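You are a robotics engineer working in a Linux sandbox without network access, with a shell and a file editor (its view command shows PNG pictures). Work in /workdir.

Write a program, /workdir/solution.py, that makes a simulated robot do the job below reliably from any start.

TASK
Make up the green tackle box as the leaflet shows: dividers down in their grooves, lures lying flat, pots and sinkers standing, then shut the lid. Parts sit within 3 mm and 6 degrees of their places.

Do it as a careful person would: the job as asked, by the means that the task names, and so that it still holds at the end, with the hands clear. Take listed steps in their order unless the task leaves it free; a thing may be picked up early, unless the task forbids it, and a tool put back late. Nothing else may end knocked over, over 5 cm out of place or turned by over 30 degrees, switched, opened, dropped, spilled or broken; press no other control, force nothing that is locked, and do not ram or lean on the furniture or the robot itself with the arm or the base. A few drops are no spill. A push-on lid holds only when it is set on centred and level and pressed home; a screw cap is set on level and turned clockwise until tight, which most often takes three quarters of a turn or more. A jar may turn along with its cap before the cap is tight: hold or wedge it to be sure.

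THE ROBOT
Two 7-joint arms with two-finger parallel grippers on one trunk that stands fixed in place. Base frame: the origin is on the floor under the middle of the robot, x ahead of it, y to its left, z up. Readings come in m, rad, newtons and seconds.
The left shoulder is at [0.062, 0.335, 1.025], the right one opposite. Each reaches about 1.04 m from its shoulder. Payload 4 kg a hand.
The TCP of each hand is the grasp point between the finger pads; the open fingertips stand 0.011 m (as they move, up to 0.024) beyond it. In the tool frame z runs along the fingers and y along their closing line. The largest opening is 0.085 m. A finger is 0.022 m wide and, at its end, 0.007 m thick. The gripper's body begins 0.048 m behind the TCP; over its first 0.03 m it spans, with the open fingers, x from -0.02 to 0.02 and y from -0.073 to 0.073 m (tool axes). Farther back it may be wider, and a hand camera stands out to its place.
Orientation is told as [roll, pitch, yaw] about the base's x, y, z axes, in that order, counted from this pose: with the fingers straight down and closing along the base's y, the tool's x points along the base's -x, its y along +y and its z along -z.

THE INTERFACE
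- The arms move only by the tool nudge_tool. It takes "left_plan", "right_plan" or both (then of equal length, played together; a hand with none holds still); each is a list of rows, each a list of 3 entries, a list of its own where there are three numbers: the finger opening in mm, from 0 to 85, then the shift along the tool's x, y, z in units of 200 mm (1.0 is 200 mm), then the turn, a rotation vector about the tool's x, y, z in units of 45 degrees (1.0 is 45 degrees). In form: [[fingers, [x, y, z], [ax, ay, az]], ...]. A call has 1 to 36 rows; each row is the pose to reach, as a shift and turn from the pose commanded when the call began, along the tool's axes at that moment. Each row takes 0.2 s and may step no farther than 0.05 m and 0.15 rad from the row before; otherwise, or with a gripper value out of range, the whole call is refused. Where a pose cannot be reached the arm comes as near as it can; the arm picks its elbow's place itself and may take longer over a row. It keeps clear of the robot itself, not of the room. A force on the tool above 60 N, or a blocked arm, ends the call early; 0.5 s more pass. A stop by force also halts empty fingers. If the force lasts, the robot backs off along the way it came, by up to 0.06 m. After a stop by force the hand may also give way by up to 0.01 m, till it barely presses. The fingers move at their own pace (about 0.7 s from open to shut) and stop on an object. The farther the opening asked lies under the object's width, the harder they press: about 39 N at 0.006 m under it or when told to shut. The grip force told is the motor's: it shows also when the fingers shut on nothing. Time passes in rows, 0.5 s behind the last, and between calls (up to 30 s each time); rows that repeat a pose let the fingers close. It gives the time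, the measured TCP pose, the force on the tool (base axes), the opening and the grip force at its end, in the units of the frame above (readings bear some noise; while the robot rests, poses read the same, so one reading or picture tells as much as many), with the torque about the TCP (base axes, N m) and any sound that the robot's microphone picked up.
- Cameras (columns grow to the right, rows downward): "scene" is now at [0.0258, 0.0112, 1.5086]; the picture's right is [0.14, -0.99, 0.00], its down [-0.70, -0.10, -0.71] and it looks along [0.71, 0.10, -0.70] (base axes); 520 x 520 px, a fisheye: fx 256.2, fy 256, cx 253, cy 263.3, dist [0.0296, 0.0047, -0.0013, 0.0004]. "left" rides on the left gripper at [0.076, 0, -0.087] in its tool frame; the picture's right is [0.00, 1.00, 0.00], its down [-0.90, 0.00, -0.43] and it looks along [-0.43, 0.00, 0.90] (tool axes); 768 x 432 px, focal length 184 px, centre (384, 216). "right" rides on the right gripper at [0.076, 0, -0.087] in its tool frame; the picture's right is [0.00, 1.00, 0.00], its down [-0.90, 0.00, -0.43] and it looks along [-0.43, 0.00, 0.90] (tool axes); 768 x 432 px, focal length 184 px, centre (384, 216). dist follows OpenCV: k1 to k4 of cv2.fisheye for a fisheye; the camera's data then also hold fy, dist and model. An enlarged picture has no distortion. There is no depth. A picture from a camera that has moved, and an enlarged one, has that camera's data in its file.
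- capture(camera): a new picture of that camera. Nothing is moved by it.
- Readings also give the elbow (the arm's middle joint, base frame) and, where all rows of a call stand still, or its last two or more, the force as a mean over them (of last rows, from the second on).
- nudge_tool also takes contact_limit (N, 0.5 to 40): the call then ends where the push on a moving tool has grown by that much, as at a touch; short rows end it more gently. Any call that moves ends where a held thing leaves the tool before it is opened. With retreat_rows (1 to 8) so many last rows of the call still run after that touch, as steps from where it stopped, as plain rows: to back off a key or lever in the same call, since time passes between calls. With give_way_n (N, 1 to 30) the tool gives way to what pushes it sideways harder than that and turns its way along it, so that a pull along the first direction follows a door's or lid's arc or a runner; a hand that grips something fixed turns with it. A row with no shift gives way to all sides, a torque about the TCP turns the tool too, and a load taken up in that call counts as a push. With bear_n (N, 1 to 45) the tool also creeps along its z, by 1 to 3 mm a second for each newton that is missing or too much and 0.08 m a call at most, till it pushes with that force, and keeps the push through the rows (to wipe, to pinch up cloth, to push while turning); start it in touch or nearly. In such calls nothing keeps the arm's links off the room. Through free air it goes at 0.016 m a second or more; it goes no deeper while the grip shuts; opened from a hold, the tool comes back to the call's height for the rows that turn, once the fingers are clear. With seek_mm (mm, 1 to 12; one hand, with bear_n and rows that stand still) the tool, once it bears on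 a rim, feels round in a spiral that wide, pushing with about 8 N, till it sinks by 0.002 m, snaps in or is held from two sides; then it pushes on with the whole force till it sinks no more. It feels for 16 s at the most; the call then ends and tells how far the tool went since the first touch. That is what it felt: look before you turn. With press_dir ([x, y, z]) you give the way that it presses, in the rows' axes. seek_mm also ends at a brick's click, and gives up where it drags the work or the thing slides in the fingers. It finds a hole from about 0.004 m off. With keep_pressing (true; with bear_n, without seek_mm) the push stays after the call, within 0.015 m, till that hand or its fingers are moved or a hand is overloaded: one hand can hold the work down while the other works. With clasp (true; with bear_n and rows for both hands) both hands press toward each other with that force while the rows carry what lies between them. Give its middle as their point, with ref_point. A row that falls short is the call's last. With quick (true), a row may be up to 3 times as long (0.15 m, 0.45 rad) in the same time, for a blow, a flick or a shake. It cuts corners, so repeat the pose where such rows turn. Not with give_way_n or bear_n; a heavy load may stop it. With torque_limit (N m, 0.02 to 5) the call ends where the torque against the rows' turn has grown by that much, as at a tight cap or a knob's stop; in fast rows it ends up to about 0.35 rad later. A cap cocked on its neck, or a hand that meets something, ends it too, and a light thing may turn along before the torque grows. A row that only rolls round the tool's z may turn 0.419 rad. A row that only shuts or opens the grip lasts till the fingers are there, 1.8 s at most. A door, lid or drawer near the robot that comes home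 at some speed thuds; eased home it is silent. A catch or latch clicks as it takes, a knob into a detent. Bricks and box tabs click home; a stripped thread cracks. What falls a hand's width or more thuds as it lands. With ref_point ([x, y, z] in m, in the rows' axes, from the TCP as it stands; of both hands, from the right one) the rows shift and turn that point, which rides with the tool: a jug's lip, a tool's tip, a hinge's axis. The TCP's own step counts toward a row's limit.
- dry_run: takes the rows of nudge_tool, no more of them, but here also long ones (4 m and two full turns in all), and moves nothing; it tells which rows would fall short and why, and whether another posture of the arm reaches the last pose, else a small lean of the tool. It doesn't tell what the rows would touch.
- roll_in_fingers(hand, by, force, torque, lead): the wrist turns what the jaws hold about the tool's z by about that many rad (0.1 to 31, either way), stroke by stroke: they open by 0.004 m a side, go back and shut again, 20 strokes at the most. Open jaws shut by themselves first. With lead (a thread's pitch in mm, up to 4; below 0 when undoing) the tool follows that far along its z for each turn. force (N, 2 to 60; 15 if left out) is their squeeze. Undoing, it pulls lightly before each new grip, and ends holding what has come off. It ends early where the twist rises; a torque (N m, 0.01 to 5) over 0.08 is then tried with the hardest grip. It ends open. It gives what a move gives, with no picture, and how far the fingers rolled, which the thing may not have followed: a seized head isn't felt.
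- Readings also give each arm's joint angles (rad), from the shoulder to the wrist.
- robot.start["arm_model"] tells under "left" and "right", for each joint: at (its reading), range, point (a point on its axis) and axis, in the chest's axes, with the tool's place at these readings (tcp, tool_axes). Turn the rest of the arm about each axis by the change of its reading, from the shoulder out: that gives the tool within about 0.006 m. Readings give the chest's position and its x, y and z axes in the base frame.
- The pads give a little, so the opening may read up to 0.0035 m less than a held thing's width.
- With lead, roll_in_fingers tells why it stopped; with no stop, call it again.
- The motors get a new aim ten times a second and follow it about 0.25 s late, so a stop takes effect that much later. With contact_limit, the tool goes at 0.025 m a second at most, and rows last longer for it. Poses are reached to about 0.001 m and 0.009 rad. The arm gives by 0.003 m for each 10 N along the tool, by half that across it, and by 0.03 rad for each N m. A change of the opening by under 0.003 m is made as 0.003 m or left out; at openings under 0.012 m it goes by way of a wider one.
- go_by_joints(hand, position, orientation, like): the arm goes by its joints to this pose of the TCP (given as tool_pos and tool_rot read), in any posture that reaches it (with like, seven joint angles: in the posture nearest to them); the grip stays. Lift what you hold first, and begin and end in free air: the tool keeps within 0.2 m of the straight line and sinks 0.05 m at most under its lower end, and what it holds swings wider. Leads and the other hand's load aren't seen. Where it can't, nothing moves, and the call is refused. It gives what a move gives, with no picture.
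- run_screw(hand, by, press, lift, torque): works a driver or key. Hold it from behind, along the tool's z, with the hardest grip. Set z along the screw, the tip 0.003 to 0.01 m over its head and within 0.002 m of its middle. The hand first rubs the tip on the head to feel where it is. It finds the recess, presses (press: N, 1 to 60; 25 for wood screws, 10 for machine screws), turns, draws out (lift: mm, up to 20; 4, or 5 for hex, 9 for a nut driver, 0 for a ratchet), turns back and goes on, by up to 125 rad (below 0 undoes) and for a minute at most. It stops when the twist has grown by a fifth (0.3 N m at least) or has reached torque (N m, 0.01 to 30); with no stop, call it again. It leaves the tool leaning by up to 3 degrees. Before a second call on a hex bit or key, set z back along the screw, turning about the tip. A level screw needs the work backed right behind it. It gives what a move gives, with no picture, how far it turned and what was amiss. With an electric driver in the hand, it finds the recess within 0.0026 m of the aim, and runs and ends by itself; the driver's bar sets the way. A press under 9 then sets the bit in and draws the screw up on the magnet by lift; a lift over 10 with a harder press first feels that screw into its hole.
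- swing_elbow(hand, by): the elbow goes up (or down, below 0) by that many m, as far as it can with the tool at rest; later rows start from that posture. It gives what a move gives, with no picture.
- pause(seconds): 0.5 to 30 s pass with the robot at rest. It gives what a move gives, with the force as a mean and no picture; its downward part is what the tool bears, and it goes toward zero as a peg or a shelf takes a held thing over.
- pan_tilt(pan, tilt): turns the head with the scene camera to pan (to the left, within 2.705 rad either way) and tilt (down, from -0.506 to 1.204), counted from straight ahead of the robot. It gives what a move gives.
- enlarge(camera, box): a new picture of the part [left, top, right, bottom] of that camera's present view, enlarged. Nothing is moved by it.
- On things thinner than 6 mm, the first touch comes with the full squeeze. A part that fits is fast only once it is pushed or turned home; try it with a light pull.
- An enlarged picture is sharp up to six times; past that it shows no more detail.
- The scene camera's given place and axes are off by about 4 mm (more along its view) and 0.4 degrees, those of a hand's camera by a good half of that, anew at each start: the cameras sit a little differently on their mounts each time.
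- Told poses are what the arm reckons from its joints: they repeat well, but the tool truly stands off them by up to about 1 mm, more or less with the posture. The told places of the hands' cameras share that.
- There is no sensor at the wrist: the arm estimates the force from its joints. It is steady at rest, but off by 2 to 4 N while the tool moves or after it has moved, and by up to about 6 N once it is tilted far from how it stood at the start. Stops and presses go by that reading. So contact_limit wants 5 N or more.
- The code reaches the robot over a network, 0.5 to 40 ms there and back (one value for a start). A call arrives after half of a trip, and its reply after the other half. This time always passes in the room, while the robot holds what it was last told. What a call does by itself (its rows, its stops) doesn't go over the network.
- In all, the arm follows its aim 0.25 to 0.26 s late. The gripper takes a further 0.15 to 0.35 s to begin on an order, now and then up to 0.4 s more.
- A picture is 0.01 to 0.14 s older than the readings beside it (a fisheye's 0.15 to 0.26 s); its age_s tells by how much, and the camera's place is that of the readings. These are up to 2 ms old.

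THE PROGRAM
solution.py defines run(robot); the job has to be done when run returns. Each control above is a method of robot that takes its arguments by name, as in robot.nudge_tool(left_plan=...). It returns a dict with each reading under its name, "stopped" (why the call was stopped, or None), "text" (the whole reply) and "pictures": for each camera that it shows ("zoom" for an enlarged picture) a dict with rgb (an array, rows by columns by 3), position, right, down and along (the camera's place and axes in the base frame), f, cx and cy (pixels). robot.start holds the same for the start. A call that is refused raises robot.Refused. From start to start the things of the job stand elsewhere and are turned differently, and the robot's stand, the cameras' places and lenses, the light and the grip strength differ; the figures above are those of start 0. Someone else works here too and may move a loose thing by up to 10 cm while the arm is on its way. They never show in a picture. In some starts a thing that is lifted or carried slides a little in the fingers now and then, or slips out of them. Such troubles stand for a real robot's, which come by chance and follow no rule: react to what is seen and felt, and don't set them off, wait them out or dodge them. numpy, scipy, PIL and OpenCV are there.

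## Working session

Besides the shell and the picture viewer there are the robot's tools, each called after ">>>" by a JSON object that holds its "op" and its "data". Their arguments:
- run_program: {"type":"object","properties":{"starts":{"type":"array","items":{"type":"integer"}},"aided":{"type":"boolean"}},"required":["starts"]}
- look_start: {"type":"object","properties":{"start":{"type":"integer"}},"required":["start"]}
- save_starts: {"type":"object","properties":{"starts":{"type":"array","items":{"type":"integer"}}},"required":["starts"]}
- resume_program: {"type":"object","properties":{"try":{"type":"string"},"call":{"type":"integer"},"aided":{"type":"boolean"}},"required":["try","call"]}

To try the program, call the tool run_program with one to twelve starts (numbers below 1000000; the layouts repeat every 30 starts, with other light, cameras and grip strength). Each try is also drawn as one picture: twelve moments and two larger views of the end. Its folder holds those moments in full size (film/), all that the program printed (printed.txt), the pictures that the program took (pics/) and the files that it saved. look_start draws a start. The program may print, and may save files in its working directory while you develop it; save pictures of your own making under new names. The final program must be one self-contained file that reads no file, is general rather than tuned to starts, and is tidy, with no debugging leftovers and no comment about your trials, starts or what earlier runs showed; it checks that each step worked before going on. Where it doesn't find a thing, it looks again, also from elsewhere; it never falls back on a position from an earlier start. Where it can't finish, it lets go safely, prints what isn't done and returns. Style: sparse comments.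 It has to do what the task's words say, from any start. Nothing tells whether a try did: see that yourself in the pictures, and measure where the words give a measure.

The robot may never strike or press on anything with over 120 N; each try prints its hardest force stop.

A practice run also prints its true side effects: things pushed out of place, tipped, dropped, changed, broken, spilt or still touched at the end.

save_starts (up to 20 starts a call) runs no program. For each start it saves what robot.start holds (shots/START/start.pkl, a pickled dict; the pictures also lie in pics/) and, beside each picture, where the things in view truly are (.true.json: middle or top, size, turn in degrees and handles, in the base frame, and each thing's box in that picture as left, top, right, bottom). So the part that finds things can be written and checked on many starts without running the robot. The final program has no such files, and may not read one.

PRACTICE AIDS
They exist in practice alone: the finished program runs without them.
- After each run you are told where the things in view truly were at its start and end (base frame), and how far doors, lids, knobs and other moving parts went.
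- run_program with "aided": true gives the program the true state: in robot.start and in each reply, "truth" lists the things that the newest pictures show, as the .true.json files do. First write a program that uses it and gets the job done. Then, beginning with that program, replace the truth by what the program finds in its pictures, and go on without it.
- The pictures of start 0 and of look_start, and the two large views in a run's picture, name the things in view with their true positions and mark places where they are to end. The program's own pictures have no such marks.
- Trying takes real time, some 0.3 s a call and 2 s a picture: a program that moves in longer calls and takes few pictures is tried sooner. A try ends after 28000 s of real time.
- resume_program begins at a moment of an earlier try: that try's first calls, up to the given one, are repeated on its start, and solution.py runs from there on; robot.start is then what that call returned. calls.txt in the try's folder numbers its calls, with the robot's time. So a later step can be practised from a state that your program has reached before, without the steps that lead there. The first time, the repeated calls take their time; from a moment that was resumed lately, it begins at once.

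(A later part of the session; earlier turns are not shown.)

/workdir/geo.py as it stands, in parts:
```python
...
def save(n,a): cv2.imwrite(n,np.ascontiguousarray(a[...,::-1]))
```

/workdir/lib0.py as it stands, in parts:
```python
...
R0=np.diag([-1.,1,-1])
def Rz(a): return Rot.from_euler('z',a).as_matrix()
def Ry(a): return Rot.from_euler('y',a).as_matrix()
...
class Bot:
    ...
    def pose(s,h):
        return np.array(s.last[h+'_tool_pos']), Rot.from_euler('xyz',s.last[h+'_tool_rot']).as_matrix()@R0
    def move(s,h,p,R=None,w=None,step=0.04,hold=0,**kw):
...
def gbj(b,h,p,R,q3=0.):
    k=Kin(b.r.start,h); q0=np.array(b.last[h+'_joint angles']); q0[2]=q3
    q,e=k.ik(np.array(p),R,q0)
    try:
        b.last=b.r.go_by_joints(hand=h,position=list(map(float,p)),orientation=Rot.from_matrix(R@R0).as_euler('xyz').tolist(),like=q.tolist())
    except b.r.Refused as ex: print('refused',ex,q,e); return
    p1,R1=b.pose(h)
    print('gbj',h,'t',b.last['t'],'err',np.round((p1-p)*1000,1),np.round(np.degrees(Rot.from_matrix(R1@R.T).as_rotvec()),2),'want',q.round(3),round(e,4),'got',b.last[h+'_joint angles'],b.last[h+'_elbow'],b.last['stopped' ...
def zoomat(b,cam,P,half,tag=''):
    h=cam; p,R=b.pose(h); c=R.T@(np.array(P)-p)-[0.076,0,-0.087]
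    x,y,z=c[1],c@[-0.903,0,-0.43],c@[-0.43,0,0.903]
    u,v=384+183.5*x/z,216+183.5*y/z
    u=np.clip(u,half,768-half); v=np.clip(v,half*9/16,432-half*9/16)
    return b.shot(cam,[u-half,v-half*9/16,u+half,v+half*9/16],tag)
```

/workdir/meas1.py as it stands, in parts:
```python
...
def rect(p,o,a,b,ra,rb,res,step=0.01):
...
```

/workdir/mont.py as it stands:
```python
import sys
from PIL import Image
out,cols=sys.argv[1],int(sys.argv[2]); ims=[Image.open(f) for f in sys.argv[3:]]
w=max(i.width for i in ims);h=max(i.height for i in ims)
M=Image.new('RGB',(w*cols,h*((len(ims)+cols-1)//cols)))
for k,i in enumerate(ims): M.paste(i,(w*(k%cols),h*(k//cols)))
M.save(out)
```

View /workdir/v.png

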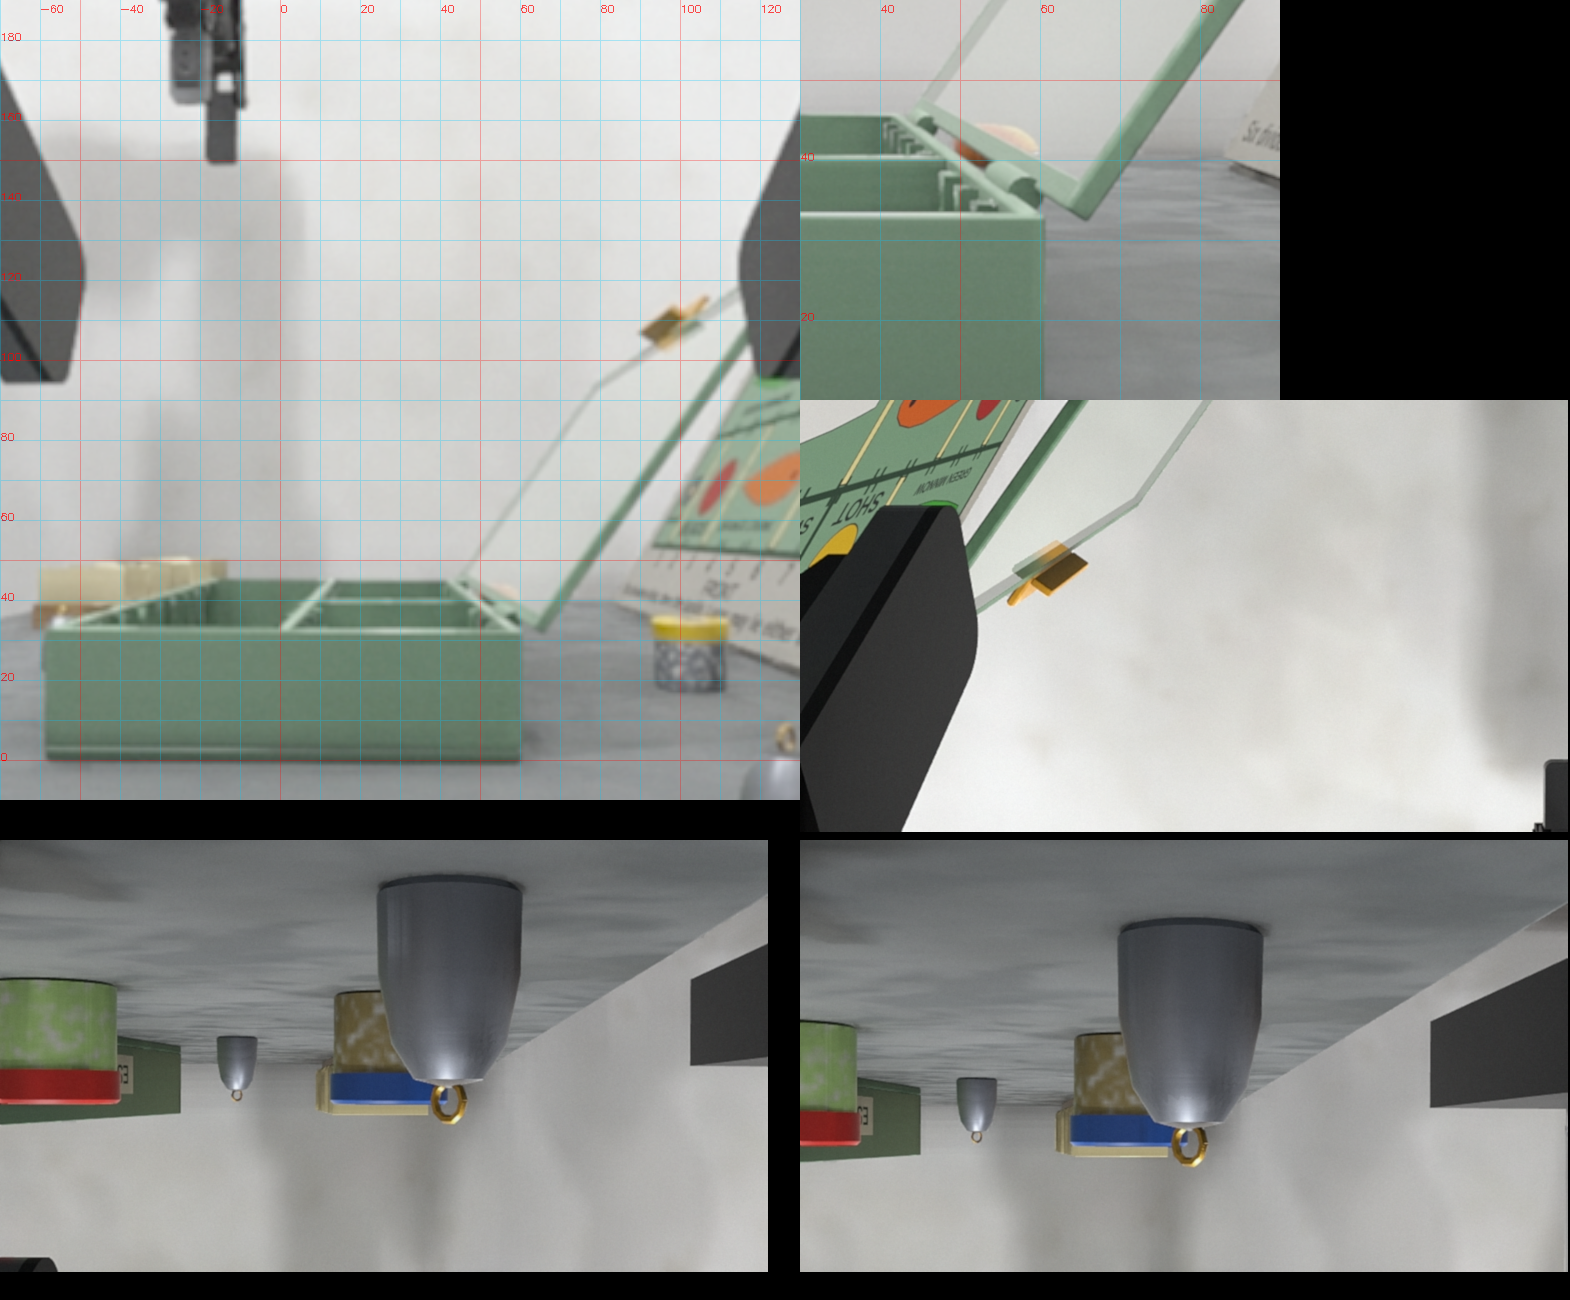

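```bash
cd /workdir
cat > meas3.py <<'E'
from meas1 import rect
from geo import *
L=pickle.load(open('runs/005_start1/log.pkl','rb'))
yaw=np.radians(-86); ex=np.array([np.cos(yaw),np.sin(yaw),0]); ey=np.array([-ex[1],ex[0],0]); ez=np.array([0,0,1.]); c=np.array([.587,.087,.74])
for i,p in enumerate(L): print(i,p['box'],p['f'],p['cx'],p['cy'],p['position'],p['rgb'].shape)
a=rect(L[1],c+ez*0.033,ex,ey,(-0.135,0.135),(-0.07,0.07),0.00018)
b=rect(L[3],c+ez*0.033,ex,ey,(-0.0375,0.0375),(-0.066,-0.05),0.00005,0.001)
d=rect(L[6],c+ez*0.033,ex,ey,(-0.075,0.075),(-0.01,0.07),0.0001,0.01)
w=min(a.shape[1],b.shape[1],d.shape[1])
save('v.png',np.vstack([a[:,:w],b[:,:w],d[:,:w]]))
E
python3 meas3.py
```

```text
0 [150, 115, 265, 205] 986.2 468.4 711.4 [0.013  0.0085 1.4905] (520, 520, 3)
1 None 183.5 384.0 216.0 [0.5212 0.081  0.9298] (432, 768, 3)
2 [256, 72, 512, 216] 550.6 384.0 432.0 [0.5212 0.081  0.9298] (432, 768, 3)
3 [320, 110, 448, 182] 1101.3 384.0 636.0 [0.5212 0.081  0.9298] (432, 768, 3)
4 [256, 110, 384, 182] 1101.3 768.0 636.0 [0.5212 0.081  0.9298] (432, 768, 3)
5 [384, 110, 512, 182] 1101.3 0.0 636.0 [0.5212 0.0811 0.9298] (432, 768, 3)
6 [256, 180, 512, 324] 550.6 384.0 108.0 [0.5212 0.0811 0.9298] (432, 768, 3)
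7 None 183.5 384.0 216.0 [0.4814 0.0804 0.8902] (432, 768, 3)
8 [256, 150, 512, 294] 550.6 384.0 198.0 [0.4814 0.0804 0.8902] (432, 768, 3)
9 [320, 180, 448, 252] 1101.3 384.0 216.0 [0.4814 0.0804 0.8902] (432, 768, 3)
10 [320, 240, 448, 312] 1101.3 384.0 -144.0 [0.4814 0.0804 0.8902] (432, 768, 3)
11 None 183.5 384.0 216.0 [0.3713 0.327  0.9372] (432, 768, 3)
12 [256, 150, 512, 294] 550.6 384.0 198.0 [0.3713 0.3279 0.9377] (432, 768, 3)
13 None 183.5 384.0 216.0 [0.4048 0.3391 0.94  ] (432, 768, 3)
14 [256, 130, 512, 274] 550.6 384.0 258.0 [0.4048 0.3392 0.94  ] (432, 768, 3)
15 None 183.5 384.0 216.0 [ 0.5444 -0.2907  0.909 ] (432, 768, 3)
16 [320, 180, 448, 252] 1101.3 384.0 216.0 [ 0.5444 -0.2908  0.9091] (432, 768, 3)
17 None 256.2 253.0 263.3 [0.0129 0.0083 1.4905] (520, 520, 3)
18 [200, 170, 300, 270] 1263.1 275.7 486.2 [0.0129 0.0083 1.4905] (520, 520, 3)
```

View /workdir/v.png

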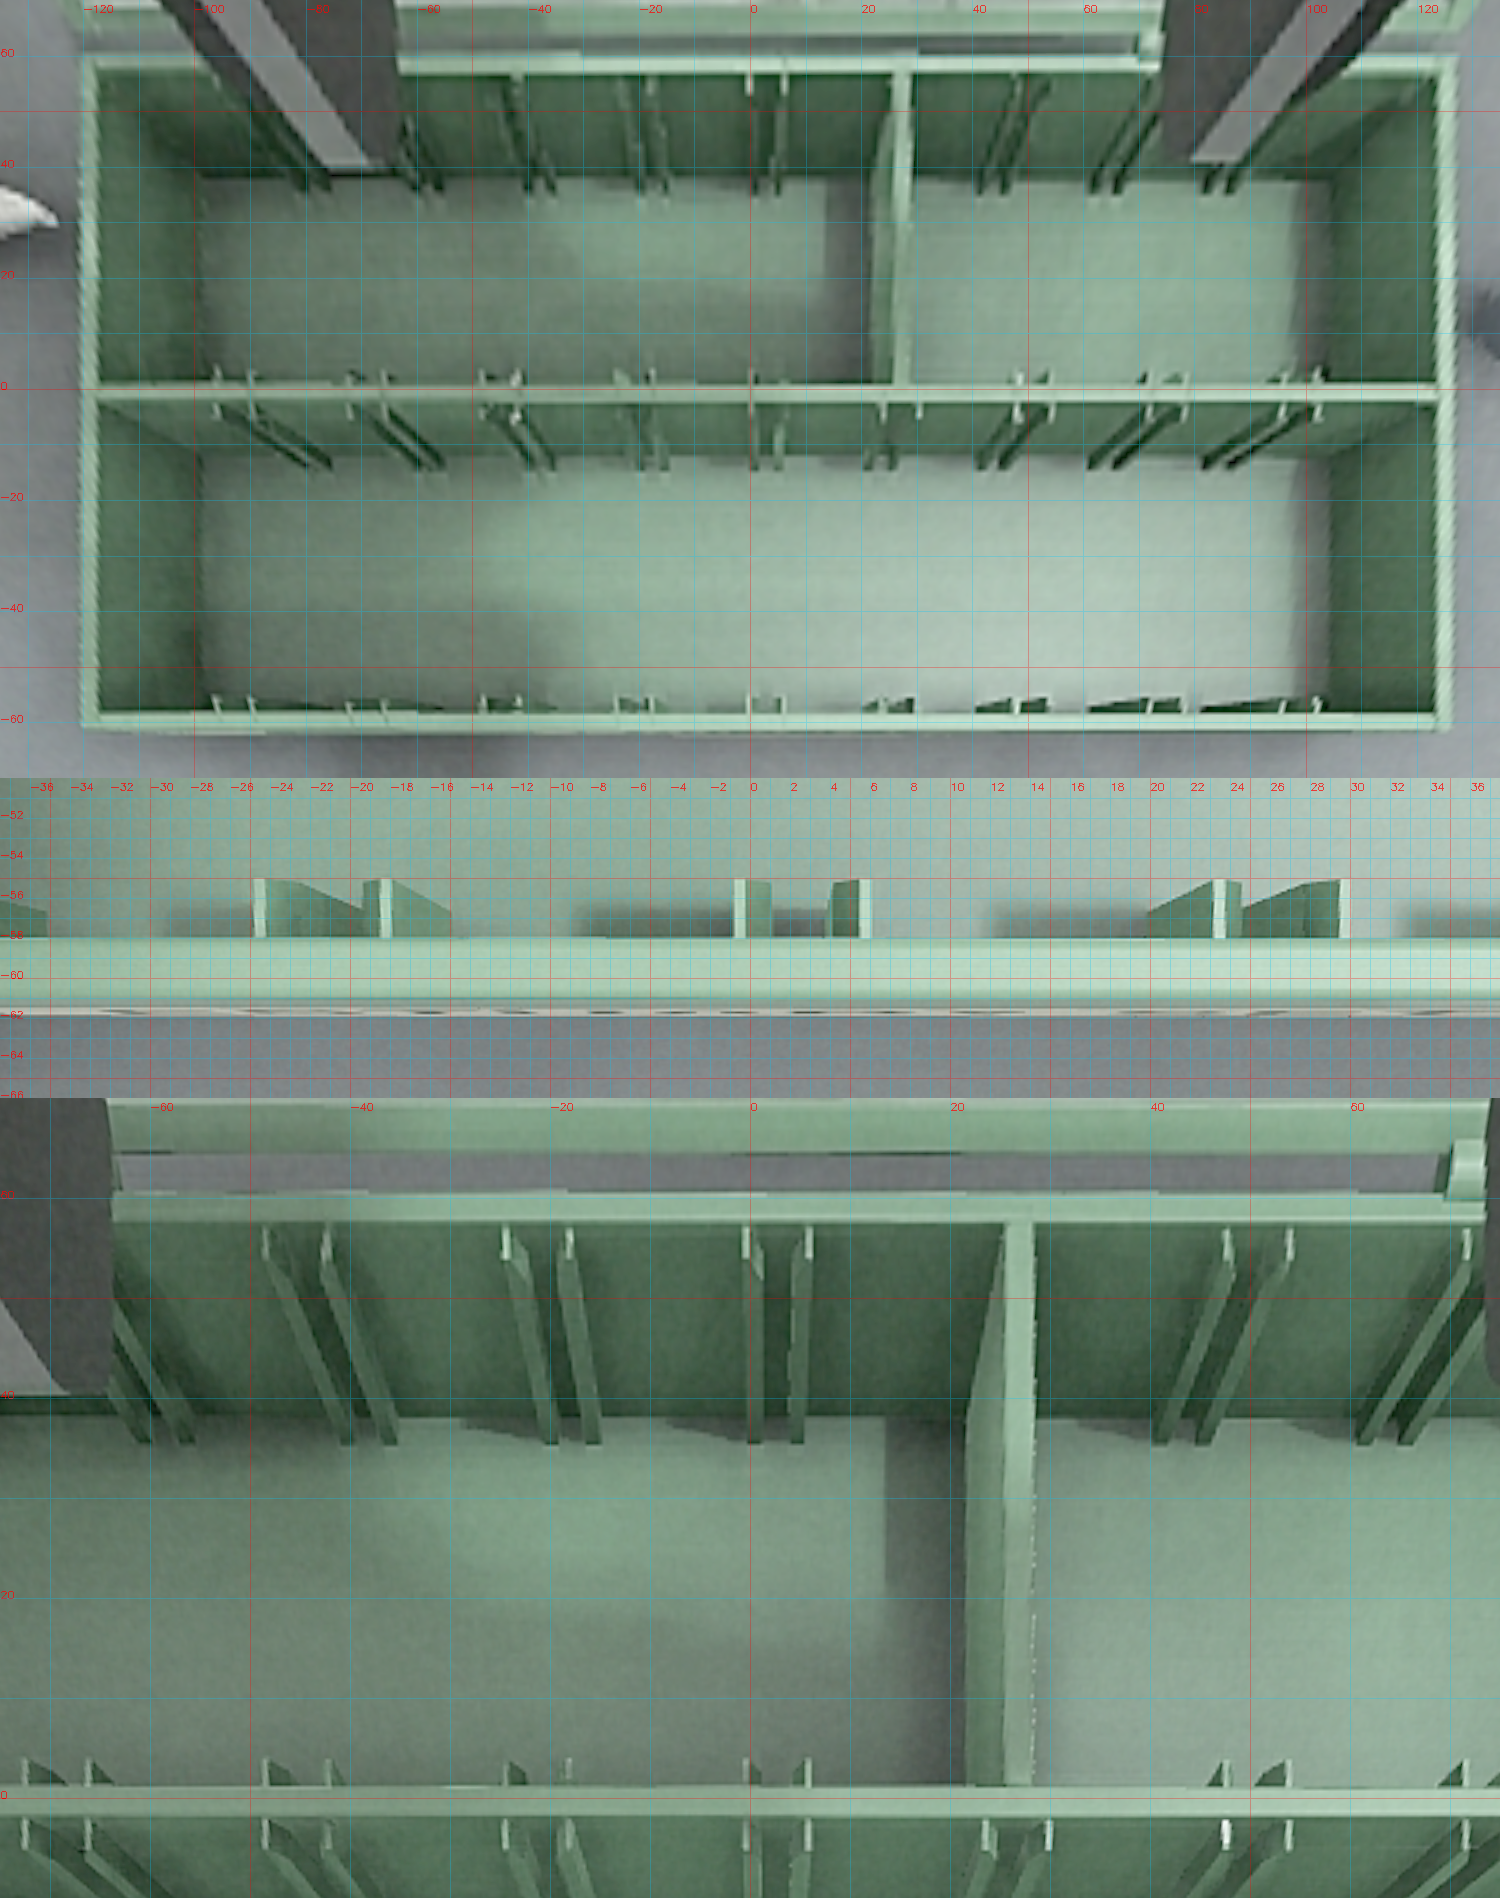

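```bash
cd /workdir
cat >> lib0.py <<'E'
def things(b,name): return [t for t in b.last.get('truth',[]) if name in t['name']]
def near(b,name,p): return min(things(b,name),key=lambda t:np.linalg.norm(np.array(t['centre'])[:2]-np.array(p)[:2]))
def tip(w): return float(np.interp(w,[0,10,30,50,70,85],[24.4,24.3,23.5,21.5,17,11.5]))/1000
def ornt(yaw,pitch=0): return Rz(np.radians(yaw))@Ry(np.radians(pitch))@R0
E
cat lib0.py > solution.py; cat >> solution.py <<'E'
def run(robot):
    b=Bot(robot); d=np.radians; Z=np.array([0,0,1.])
    bx=things(b,'tackle')[0]; c=np.array(bx['centre']); c[2]=0.74; B=Rz(d(bx['yaw'])); by=bx['yaw']
    def rep(name,p):
        b.last=robot.pause(seconds=0.5)
        t=near(b,name,p); x=things(b,'tackle')[0]
        print('   >>',name,np.round((np.array(t['centre'])-c)@B*1000,1),t['yaw']-by,t['tilt'],t['foot_top_z'],'box',x['centre'],x['yaw'],x['tilt'], [l for l in b.last['text'].split('\n') if 'ound' in l or 'heard' in l])
    b.move('right',[0.42,-0.25,1.0])
    gbj(b,'left',[0.45,0.3,1.0],ornt(-10),0.3)
    D=sorted(things(b,'divider'),key=lambda t:t['centre'][1])
    for t,(sx,sy) in zip(D,[(0.072,0.0295),(0.096,0.0295),(-0.024,0.0295)]):
        p=np.array(t['centre']); R=ornt(t['yaw']+90); p[2]=0.775-0.013+tip(3)
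        b.move('left',p+Z*0.06,R,w=16); b.move('left',p,R,step=0.02)
        b.move('left',p,R,w=0,hold=3); b.move('left',p+Z*0.05,R,step=0.02)
        rep('divider',p); zoomat(b,'left',p+Z*0.03,100,'held')
        q=c+B@[sx,sy,0.034+0.0165+tip(3)]; R=ornt(by+90)
        b.move('left',q+Z*0.02,R); b.move('left',q+Z*0.005,R); zoomat(b,'left',q-Z*0.03,128,'over')
        r=b.move('left',q-Z*0.034,R,step=0.005,contact_limit=8); print(r['text'].split('\n')[0:3])
        rep('divider',q)
        b.move('left',b.pose('left')[0],R,w=10,hold=2); rep('divider',q); b.move('left',q+Z*0.03,R)
    # minnow
    t=things(b,'minnow')[0]; p=np.array(t['centre']); a=d(t['yaw']); u=np.array([np.cos(a),np.sin(a),0])
    b.move('left',[p[0],p[1]-0.03,0.88],ornt(t['yaw']+180),w=40); zoomat(b,'left',p,80,'minnow')
    p=p+u*0.008; p[2]=0.744+tip(20); R=ornt(t['yaw']+180)
    b.move('left',p+Z*0.04,R); b.move('left',p,R); b.move('left',p,R,w=12,hold=3); b.move('left',p+Z*0.07,R); rep('minnow',p); zoomat(b,'left',p+Z*0.05,100,'held')
    q=c+B@[-0.0725-0.008,0.0295,0.008+tip(20)]; R=ornt(by+180)
    b.move('left',q+Z*0.07-B@[0,0.02,0],R); b.move('left',q+Z*0.035,R); b.move('left',q-Z*0.004,R,step=0.005,contact_limit=6); rep('minnow',q)
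    b.move('left',b.pose('left')[0],R,w=25,hold=2); rep('minnow',q); b.move('left',q+Z*0.05,R); rep('minnow',q)
    b.move('left',[0.4,0.3,1.0],ornt(0),w=85)
    for name,pp,(sx,sy),zt,w,yaw,pitch in [('sinker',[0.344,-0.221],(0.084,0.0295),0.013,15,0,0),('sinker',[0.639,-0.117],(0.1088,0.0295),0.013,15,0,0),('blue',[0,0],(0.048,0.0295),0.016,28,0,0)]:
        t=near(b,name,pp); p=np.array(t['centre']); p[2]=0.74+zt+tip(w); R=ornt(by+180)
        b.move('right',p+Z*0.07,R,w=w+16); b.move('right',p,R); b.move('right',p,R,w=w-6,hold=3); b.move('right',p+Z*0.07,R); rep(name,p); zoomat(b,'right',p+Z*0.05,100,'held')
        q=c+B@[sx,sy,0.004+zt+tip(w)]
        b.move('right',q+Z*0.07-B@[0,0.02,0],R); b.move('right',q+Z*0.035,R); b.move('right',q-Z*0.002,R,step=0.005,contact_limit=6); rep(name,q)
        print('   tip height',b.pose('right')[0][2]-0.74-tip(w))
        b.move('right',b.pose('right')[0]+Z*0.001,R,w=w+5,hold=2); rep(name,q); b.move('right',q+Z*0.06,R); rep(name,q)
    b.move('right',c+Z*0.12,ornt(0),w=85); zoomat(b,'right',c,200,'box')
    b.save()
E
```

```text
(no output)
```

>>> {"op": "run_program", "data": {"starts": [14], "aided": true}}

```text
start 14: the program crashed; ended at 82 s after 70 calls; force stops 0; side effects: none; picture: runs/007_start14/film.png
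truly, at the start (base frame, m): green tackle box middle [0.54, 0.082, 0.757], turned -88.0 degrees; box divider middle [0.409, 0.446, 0.761], turned -100.0 degrees; box divider middle [0.403, 0.412, 0.761], turned -100.0 degrees; box divider middle [0.397, 0.379, 0.761], turned -100.0 degrees; box divider middle [0.392, 0.345, 0.761], turned -100.0 degrees; box divider middle [0.386, 0.312, 0.761], turned -100.0 degrees; box divider middle [0.38, 0.278, 0.761], turned -100.0 degrees; green minnow lure middle [0.547, 0.412, 0.748], turned -94.0 degrees; white popper lure middle [0.582, 0.277, 0.748], turned -40.0 degrees; orange crank lure middle [0.644, 0.449, 0.748], turned 114.0 degrees; yellow shot pot middle [0.681, 0.084, 0.753], turned -87.0 degrees; blue swivel pot middle [0.358, -0.085, 0.753], turned 47.0 degrees; red bead pot middle [0.429, -0.109, 0.753], turned 65.0 degrees; bell sinker middle [0.344, -0.221, 0.753], turned -138.0 degrees; bell sinker middle [0.431, 0.112, 0.753], turned 139.0 degrees; bell sinker middle [0.639, -0.117, 0.753], turned -139.0 degrees
truly, at the end (base frame, m): green tackle box middle [0.54, 0.082, 0.757], turned -88.0 degrees; box divider middle [0.409, 0.446, 0.761], turned -100.0 degrees; box divider middle [0.403, 0.412, 0.761], turned -100.0 degrees; box divider middle [0.398, 0.379, 0.761], turned -100.0 degrees; box divider middle [0.568, 0.107, 0.759], turned -88.0 degrees; box divider middle [0.578, 0.005, 0.769], turned -87.0 degrees; box divider middle [0.572, 0.011, 0.759], turned -88.0 degrees; green minnow lure middle [0.547, 0.412, 0.748], turned -94.0 degrees; white popper lure middle [0.582, 0.277, 0.748], turned -40.0 degrees; orange crank lure middle [0.644, 0.449, 0.748], turned 114.0 degrees; yellow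 shot pot middle [0.681, 0.084, 0.753], turned -87.0 degrees; blue swivel pot middle [0.358, -0.085, 0.753], turned 47.0 degrees; red bead pot middle [0.429, -0.109, 0.753], turned 65.0 degrees; bell sinker middle [0.334, -0.22, 0.753], turned -154.0 degrees; bell sinker middle [0.431, 0.112, 0.753], turned 139.0 degrees; bell sinker middle [0.639, -0.117, 0.753], turned -139.0 degrees
8.5    8. ] -6.0 3 [0.739, 0.757] box [0.54, 0.082, 0.757] -88.0 0 []
left t 68.8 err [-21.1 102.7  28. ] [ -0.54  -0.8  -44.21] F [0.8, -0.6, -0.8] w 0.0249 0.0 q [0.775, 1.564, 2.047, 1.679, -1.525, 2.047, -3.063] None []
   >> minnow [-329.6   18.5    8. ] -6.0 3 [0.739, 0.757] box [0.54, 0.082, 0.757] -88.0 0 []
left t 71.6 err [-1.2  0.2 -0.5] [-0.29 -0.23 -0.12] F [0.2, -0.8, -0.7] w 0.0851 0.1 q [1.089, 0.915, 2.011, 1.908, -0.813, 1.689, -2.124] None []
right t 75.0 err [0.2 0.  0. ] [-0.01  0.23  0.02] F [0.2, 0.1, -0.4] w 0.0308 0.0 q [-0.52, 1.138, -1.674, 2.218, 1.159, 1.391, 3.063] None []
right t 76.1 err [0.2 0.8 0. ] [ 0.24 -0.22 -0.1 ] F [-0.9, -0.1, -0.4] w 0.0308 0.1 q [-0.466, 1.258, -1.501, 2.293, 1.381, 1.314, 2.953] None []
right t 77.4 err [ 0.5 -0.8  0.3] [-0.23 -0.01 -0.1 ] F [-2.5, 0.7, 0.4] w 0.014 18.3 q [-0.466, 1.257, -1.499, 2.286, 1.374, 1.318, 2.962] None []
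right t 78.5 err [-0.7  0.1 -0.1] [-0.23  0.11 -0.1 ] F [-0.9, -0.7, 0.1] w 0.0076 0.1 q [-0.515, 1.136, -1.674, 2.222, 1.159, 1.393, 3.056] stopped in row 2 (right hand): the held thing left the tool; the commanded pose is now the measured one []
   >> sinker [ 294.6 -216.4   13. ] -66.0 0 [0.74, 0.767] box [0.54, 0.082, 0.757] -88.0 0 []
right t 81.4 err [-106.3 -110.6   -1.8] [-0.29  0.22 -0.5 ] F [-1.0, 0.5, -0.3] w 0.0076 0.1 q [-0.098, 1.621, -2.046, 1.775, 1.517, 2.051, 3.06] None []
right t 82.1 err [-124.4 -110.1   33.7] [-0.4  0.1 -0.5] F [-3.0, 0.3, -0.6] w 0.0076 0.1 q [-0.096, 1.618, -2.042, 1.768, 1.52, 2.049, 3.065] None []
Traceback (most recent call last):
  File "solution.py", line 106, in run
    b.move('right',q+Z*0.07-B@[0,0.02,0],R); b.move('right',q+Z*0.035,R); b.move('right',q-Z*0.002,R,step=0.005,contact_limit=6); rep(name,q)
                                                                          ~~~~~~^^^^^^^^^^^^^^^^^^^^^^^^^^^^^^^^^^^^^^^^^^^^^^^^
  File "solution.py", line 20, in move
    s.last=s.r.nudge_tool(**{h+'_plan':rows},**kw)
           ~~~~~~~~~~~~~~^^^^^^^^^^^^^^^^^^^^^^^^^
Refused: the rows must be a list of 1 to 36 entries
```

```bash
cd /workdir; sed -E 's/ q \[.*, ([-0-9.]+)\] / q7=\1 /; s/; the commanded pose is now the measured one//' runs/007_start14/printed.txt | head -66 | cut -c1-230; cd runs/007_start14/pics;  python3 /workdir/mont.py /workdir/v.png 2 $(ls *zoom.png | head -6)
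```

```text
right t 1.8 err [-0.1 -0.3  0.2] [0.29 0.   0.  ] F [-1.1, 1.1, 0.0] w 0.0851 0.0 q7=2.948 None []
gbj left t 4.5 err [-0.2 -0.5  0.2] [-0.06  0.01 -0.03] want [ 0.311  0.245  0.3    1.738 -0.078  1.171 -2.957] 0.0 got [0.325, 0.246, 0.318, 1.738, -0.084, 1.171, -2.951] [0.161, 0.3018, 1.432] None
left t 6.1 err [ 0.4  0.8 -0.8] [0.13 0.09 0.09] F [0.2, -0.4, -1.7] w 0.016 0.0 q7=-2.868 None []
left t 7.3 err [-0.1  0.3  0.4] [0.13 0.09 0.09] F [0.2, -0.2, 0.2] w 0.016 0.1 q7=-2.705 None []
left t 8.7 err [-0.1 -0.9  0.6] [0.02 0.11 0.09] F [-0.1, -0.2, -0.1] w 0.0025 22.9 q7=-2.709 None []
left t 9.8 err [0.2 1.  0.2] [-0.37 -0.46 -0.43] F [-0.4, -1.6, 0.3] w 0.0025 23.6 q7=-2.773 None []
   >> divider [-202.4 -152.    70. ] -12.0 1 [0.795, 0.825] box [0.54, 0.082, 0.757] -88.0 0 []
left t 14.3 err [ 0.8  0.5 -1.1] [0.17 0.12 0.12] F [-0.3, -0.5, -0.4] w 0.0025 23.0 q7=-3.06 None []
left t 15.1 err [-0.2  0.1 -0.1] [0.17 0.12 0.12] F [-1.3, -1.1, -0.5] w 0.0025 22.9 q7=-3.054 None []
left t 16.5 err [-0.1  0.4 31.1] [0.06 0.   0.12] F [0.2, -0.6, -0.4] w 0.0025 23.2 q7=-3.049 stopped in row 4 (left hand): the force on the tool changed by as much as was asked; the commanded pose now lies on the row's line, as f
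['t: 16.5', 'left_tool_pos: [0.5719, 0.0115, 0.812]', 'left_tool_rot: [0.001, 0.0, 0.037]']
   >> divider [72.1 29.5 46. ] 0.0 0 [0.771, 0.801] box [0.54, 0.082, 0.757] -88.0 0 []
left t 19.4 err [ 0.2 -1.2  0.1] [0.06 0.   0.12] F [0.0, -0.4, -0.1] w 0.0101 0.1 q7=-3.053 None []
   >> divider [72.1 30.5 19. ] 0.0 0 [0.744, 0.774] box [0.54, 0.082, 0.757] -88.0 0 []
left t 21.3 err [ 0.   1.2 -0.1] [-0.11 -0.18  0.01] F [0.0, 0.3, -1.0] w 0.0101 0.0 q7=-3.06 None []
left t 23.6 err [ 0.4 -0.2 -0.8] [-0.64 -0.   -0.08] F [1.0, -0.6, -0.7] w 0.016 0.1 q7=-1.77 None []
left t 24.7 err [-0.1  0.9  0.5] [ 0.58  0.01 -0.2 ] F [-0.9, -0.6, -0.3] w 0.016 0.0 q7=-1.693 None []
left t 26.1 err [ 0.4 -0.4  0.4] [ 0.    0.   -0.08] F [-0.1, -0.8, -0.5] w 0.0025 23.5 q7=-1.689 None []
left t 27.2 err [ 0.6 -0.2  0.3] [ 0.11 -0.02 -0.08] F [0.2, 0.1, -1.1] w 0.0025 23.3 q7=-1.768 None []
   >> divider [-235.2 -145.9   70. ] -12.0 0 [0.795, 0.825] box [0.54, 0.082, 0.757] -88.0 0 []
left t 31.1 err [-5.3  8.9  0.6] [-0.29 -0.01 -0.4 ] F [-0.5, -0.2, -0.9] w 0.0025 23.5 q7=-3.061 None []
left t 31.8 err [-6.2  8.7 12.8] [-0.29 -0.01 -0.8 ] F [-0.2, -0.2, 0.6] w 0.0025 23.5 q7=-3.053 None []
left t 33.1 err [-5.8  5.4 42.2] [ 0.11  0.23 -1.31] F [-0.5, -1.0, -1.7] w 0.0025 23.2 q7=-3.058 None []
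['t: 33.1', 'left_tool_pos: [0.567, -0.0075, 0.8231]', 'left_tool_rot: [0.002, 0.004, 0.012]']
   >> divider [90.9 23.8 57. ] -1.0 0 [0.782, 0.812] box [0.54, 0.082, 0.757] -88.0 0 []
left t 35.5 err [-1.   0.9  0. ] [-0.28 -0.3  -0.28] F [0.6, -0.8, -1.4] w 0.0101 0.1 q7=-3.06 None []
   >> divider [89.1 30.9 34. ] -6.0 68 [0.743, 0.805] box [0.54, 0.082, 0.757] -88.0 0 []
left t 37.2 err [ -6.8   6.2 -21.8] [-0.39 -0.41 -0.28] F [0.5, -0.8, -1.5] w 0.0101 0.1 q7=-3.06 None []
left t 40.5 err [0.  0.  0.7] [ 0.23 -0.04 -0.08] F [0.1, -0.3, -0.2] w 0.016 0.0 q7=-1.607 None []
left t 41.9 err [ 0.7 -0.2 -0.8] [-0.25  0.22 -0.08] F [-0.8, -0.7, 0.1] w 0.016 0.1 q7=-1.55 None []
left t 43.9 err [-0.7 -0.2  0.6] [ 0.35 -0.3  -0.08] F [0.8, -0.6, -0.8] w 0.0025 23.3 q7=-1.55 None []
left t 45.1 err [-0.3  0.8  0.5] [-0.28  0.05  0.03] F [-0.1, -1.3, -1.7] w 0.0025 23.3 q7=-1.592 None []
   >> divider [-269.  -139.7   70. ] -12.0 0 [0.796, 0.825] box [0.54, 0.082, 0.757] -88.0 0 []
left t 48.3 err [ 0.7 -0.7 -0.5] [-0.12  0.22  0.23] F [0.3, 0.1, -0.7] w 0.0025 23.6 q7=-2.766 None []
left t 49.0 err [-0.4  0.8 -0.6] [ 0.3  -0.28  0.12] F [0.2, -1.3, -0.5] w 0.0025 23.6 q7=-2.754 None []
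left t 51.2 err [0.4 0.1 4.1] [-0.34 -0.01 -0.28] F [-1.5, -0.7, 5.0] w 0.0025 23.1 q7=-2.737 None []
['t: 51.2', 'left_tool_pos: [0.569, 0.1071, 0.785]', 'left_tool_rot: [-0.006, 0.0, 0.03]']
   >> divider [-24.   28.9  19. ] 0.0 0 [0.744, 0.774] box [0.54, 0.082, 0.757] -88.0 0 []
left t 53.8 err [ 0.1 -0.1 -3.2] [ 0.23 -0.11  0.18] F [0.5, -1.1, -0.1] w 0.0101 0.0 q7=-2.751 None []
   >> divider [-24.   28.9  19. ] 0.0 0 [0.744, 0.773] box [0.54, 0.082, 0.757] -88.0 0 []
left t 55.9 err [-0.   0.3  0.5] [-0.01  0.23 -0.28] F [0.9, -0.7, -0.5] w 0.0101 0.0 q7=-2.761 None []
left t 58.0 err [  10.6 -144.7  -19.4] [-2.100e-01 -3.000e-02 -4.469e+01] F [0.2, -0.1, -1.2] w 0.04 0.1 q7=-3.061 None []
left t 58.8 err [   9.  -156.7   50.1] [ -0.26  -0.14 -42.68] F [0.9, -1.3, -0.1] w 0.04 0.0 q7=-3.065 None []
left t 59.6 err [   6.1 -147.4   86.1] [ -0.28  -0.19 -41.19] F [-0.1, -1.4, -0.1] w 0.04 0.1 q7=-3.061 None []
left t 60.8 err [   4.4 -142.8   83.1] [ -0.36  -0.09 -40.22] F [0.3, -0.7, -0.8] w 0.012 0.0 q7=-3.063 None []
left t 61.5 err [   3.5 -137.1   12.7] [ -0.53  -0.79 -39.07] F [0.2, -0.6, -0.4] w 0.012 0.1 q7=-3.058 None []
   >> minnow [-329.6   18.5    8. ] -6.0 3 [0.739, 0.757] box [0.54, 0.082, 0.757] -88.0 0 []
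left t 63.4 err [  2.4 103.8   9.1] [ -0.59  -0.91 -45.19] F [0.2, -1.0, 0.1] w 0.012 0.1 q7=-3.056 None []
left t 64.1 err [-19.1 102.   43.9] [ -0.53  -0.74 -44.67] F [0.3, -1.2, -1.1] w 0.012 0.1 q7=-3.063 None []
left t 64.8 err [-20.1 101.8  81.8] [ -0.53  -0.74 -44.67] F [0.8, -0.5, -1.4] w 0.012 0.1 q7=-3.06 None []
   >> minnow [-329.6   18.5    8. ] -6.0 3 [0.739, 0.757] box [0.54, 0.082, 0.757] -88.0 0 []
left t 67.1 err [-1.   0.9  0.1] [ -0.53  -0.74 -44.67] F [0.7, -1.0, -1.4] w 0.0249 0.1 q7=-3.054 None []
   >> minnow [-329.6   18.5    8. ] -6.0 3 [0.739, 0.757] box [0.54, 0.082, 0.757] -88.0 0 []
left t 68.8 err [-21.1 102.7  28. ] [ -0.54  -0.8  -44.21] F [0.8, -0.6, -0.8] w 0.0249 0.0 q7=-3.063 None []
   >> minnow [-329.6   18.5    8. ] -6.0 3 [0.739, 0.757] box [0.54, 0.082, 0.757] -88.0 0 []
left t 71.6 err [-1.2  0.2 -0.5] [-0.29 -0.23 -0.12] F [0.2, -0.8, -0.7] w 0.0851 0.1 q7=-2.124 None []
right t 75.0 err [0.2 0.  0. ] [-0.01  0.23  0.02] F [0.2, 0.1, -0.4] w 0.0308 0.0 q7=3.063 None []
right t 76.1 err [0.2 0.8 0. ] [ 0.24 -0.22 -0.1 ] F [-0.9, -0.1, -0.4] w 0.0308 0.1 q7=2.953 None []
right t 77.4 err [ 0.5 -0.8  0.3] [-0.23 -0.01 -0.1 ] F [-2.5, 0.7, 0.4] w 0.014 18.3 q7=2.962 None []
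right t 78.5 err [-0.7  0.1 -0.1] [-0.23  0.11 -0.1 ] F [-0.9, -0.7, 0.1] w 0.0076 0.1 q7=3.056 stopped in row 2 (right hand): the held thing left the tool []
   >> sinker [ 294.6 -216.4   13. ] -66.0 0 [0.74, 0.767] box [0.54, 0.082, 0.757] -88.0 0 []
right t 81.4 err [-106.3 -110.6   -1.8] [-0.29  0.22 -0.5 ] F [-1.0, 0.5, -0.3] w 0.0076 0.1 q7=3.06 None []
right t 82.1 err [-124.4 -110.1   33.7] [-0.4  0.1 -0.5] F [-3.0, 0.3, -0.6] w 0.0076 0.1 q7=3.065 None []
Traceback (most recent call last):
```

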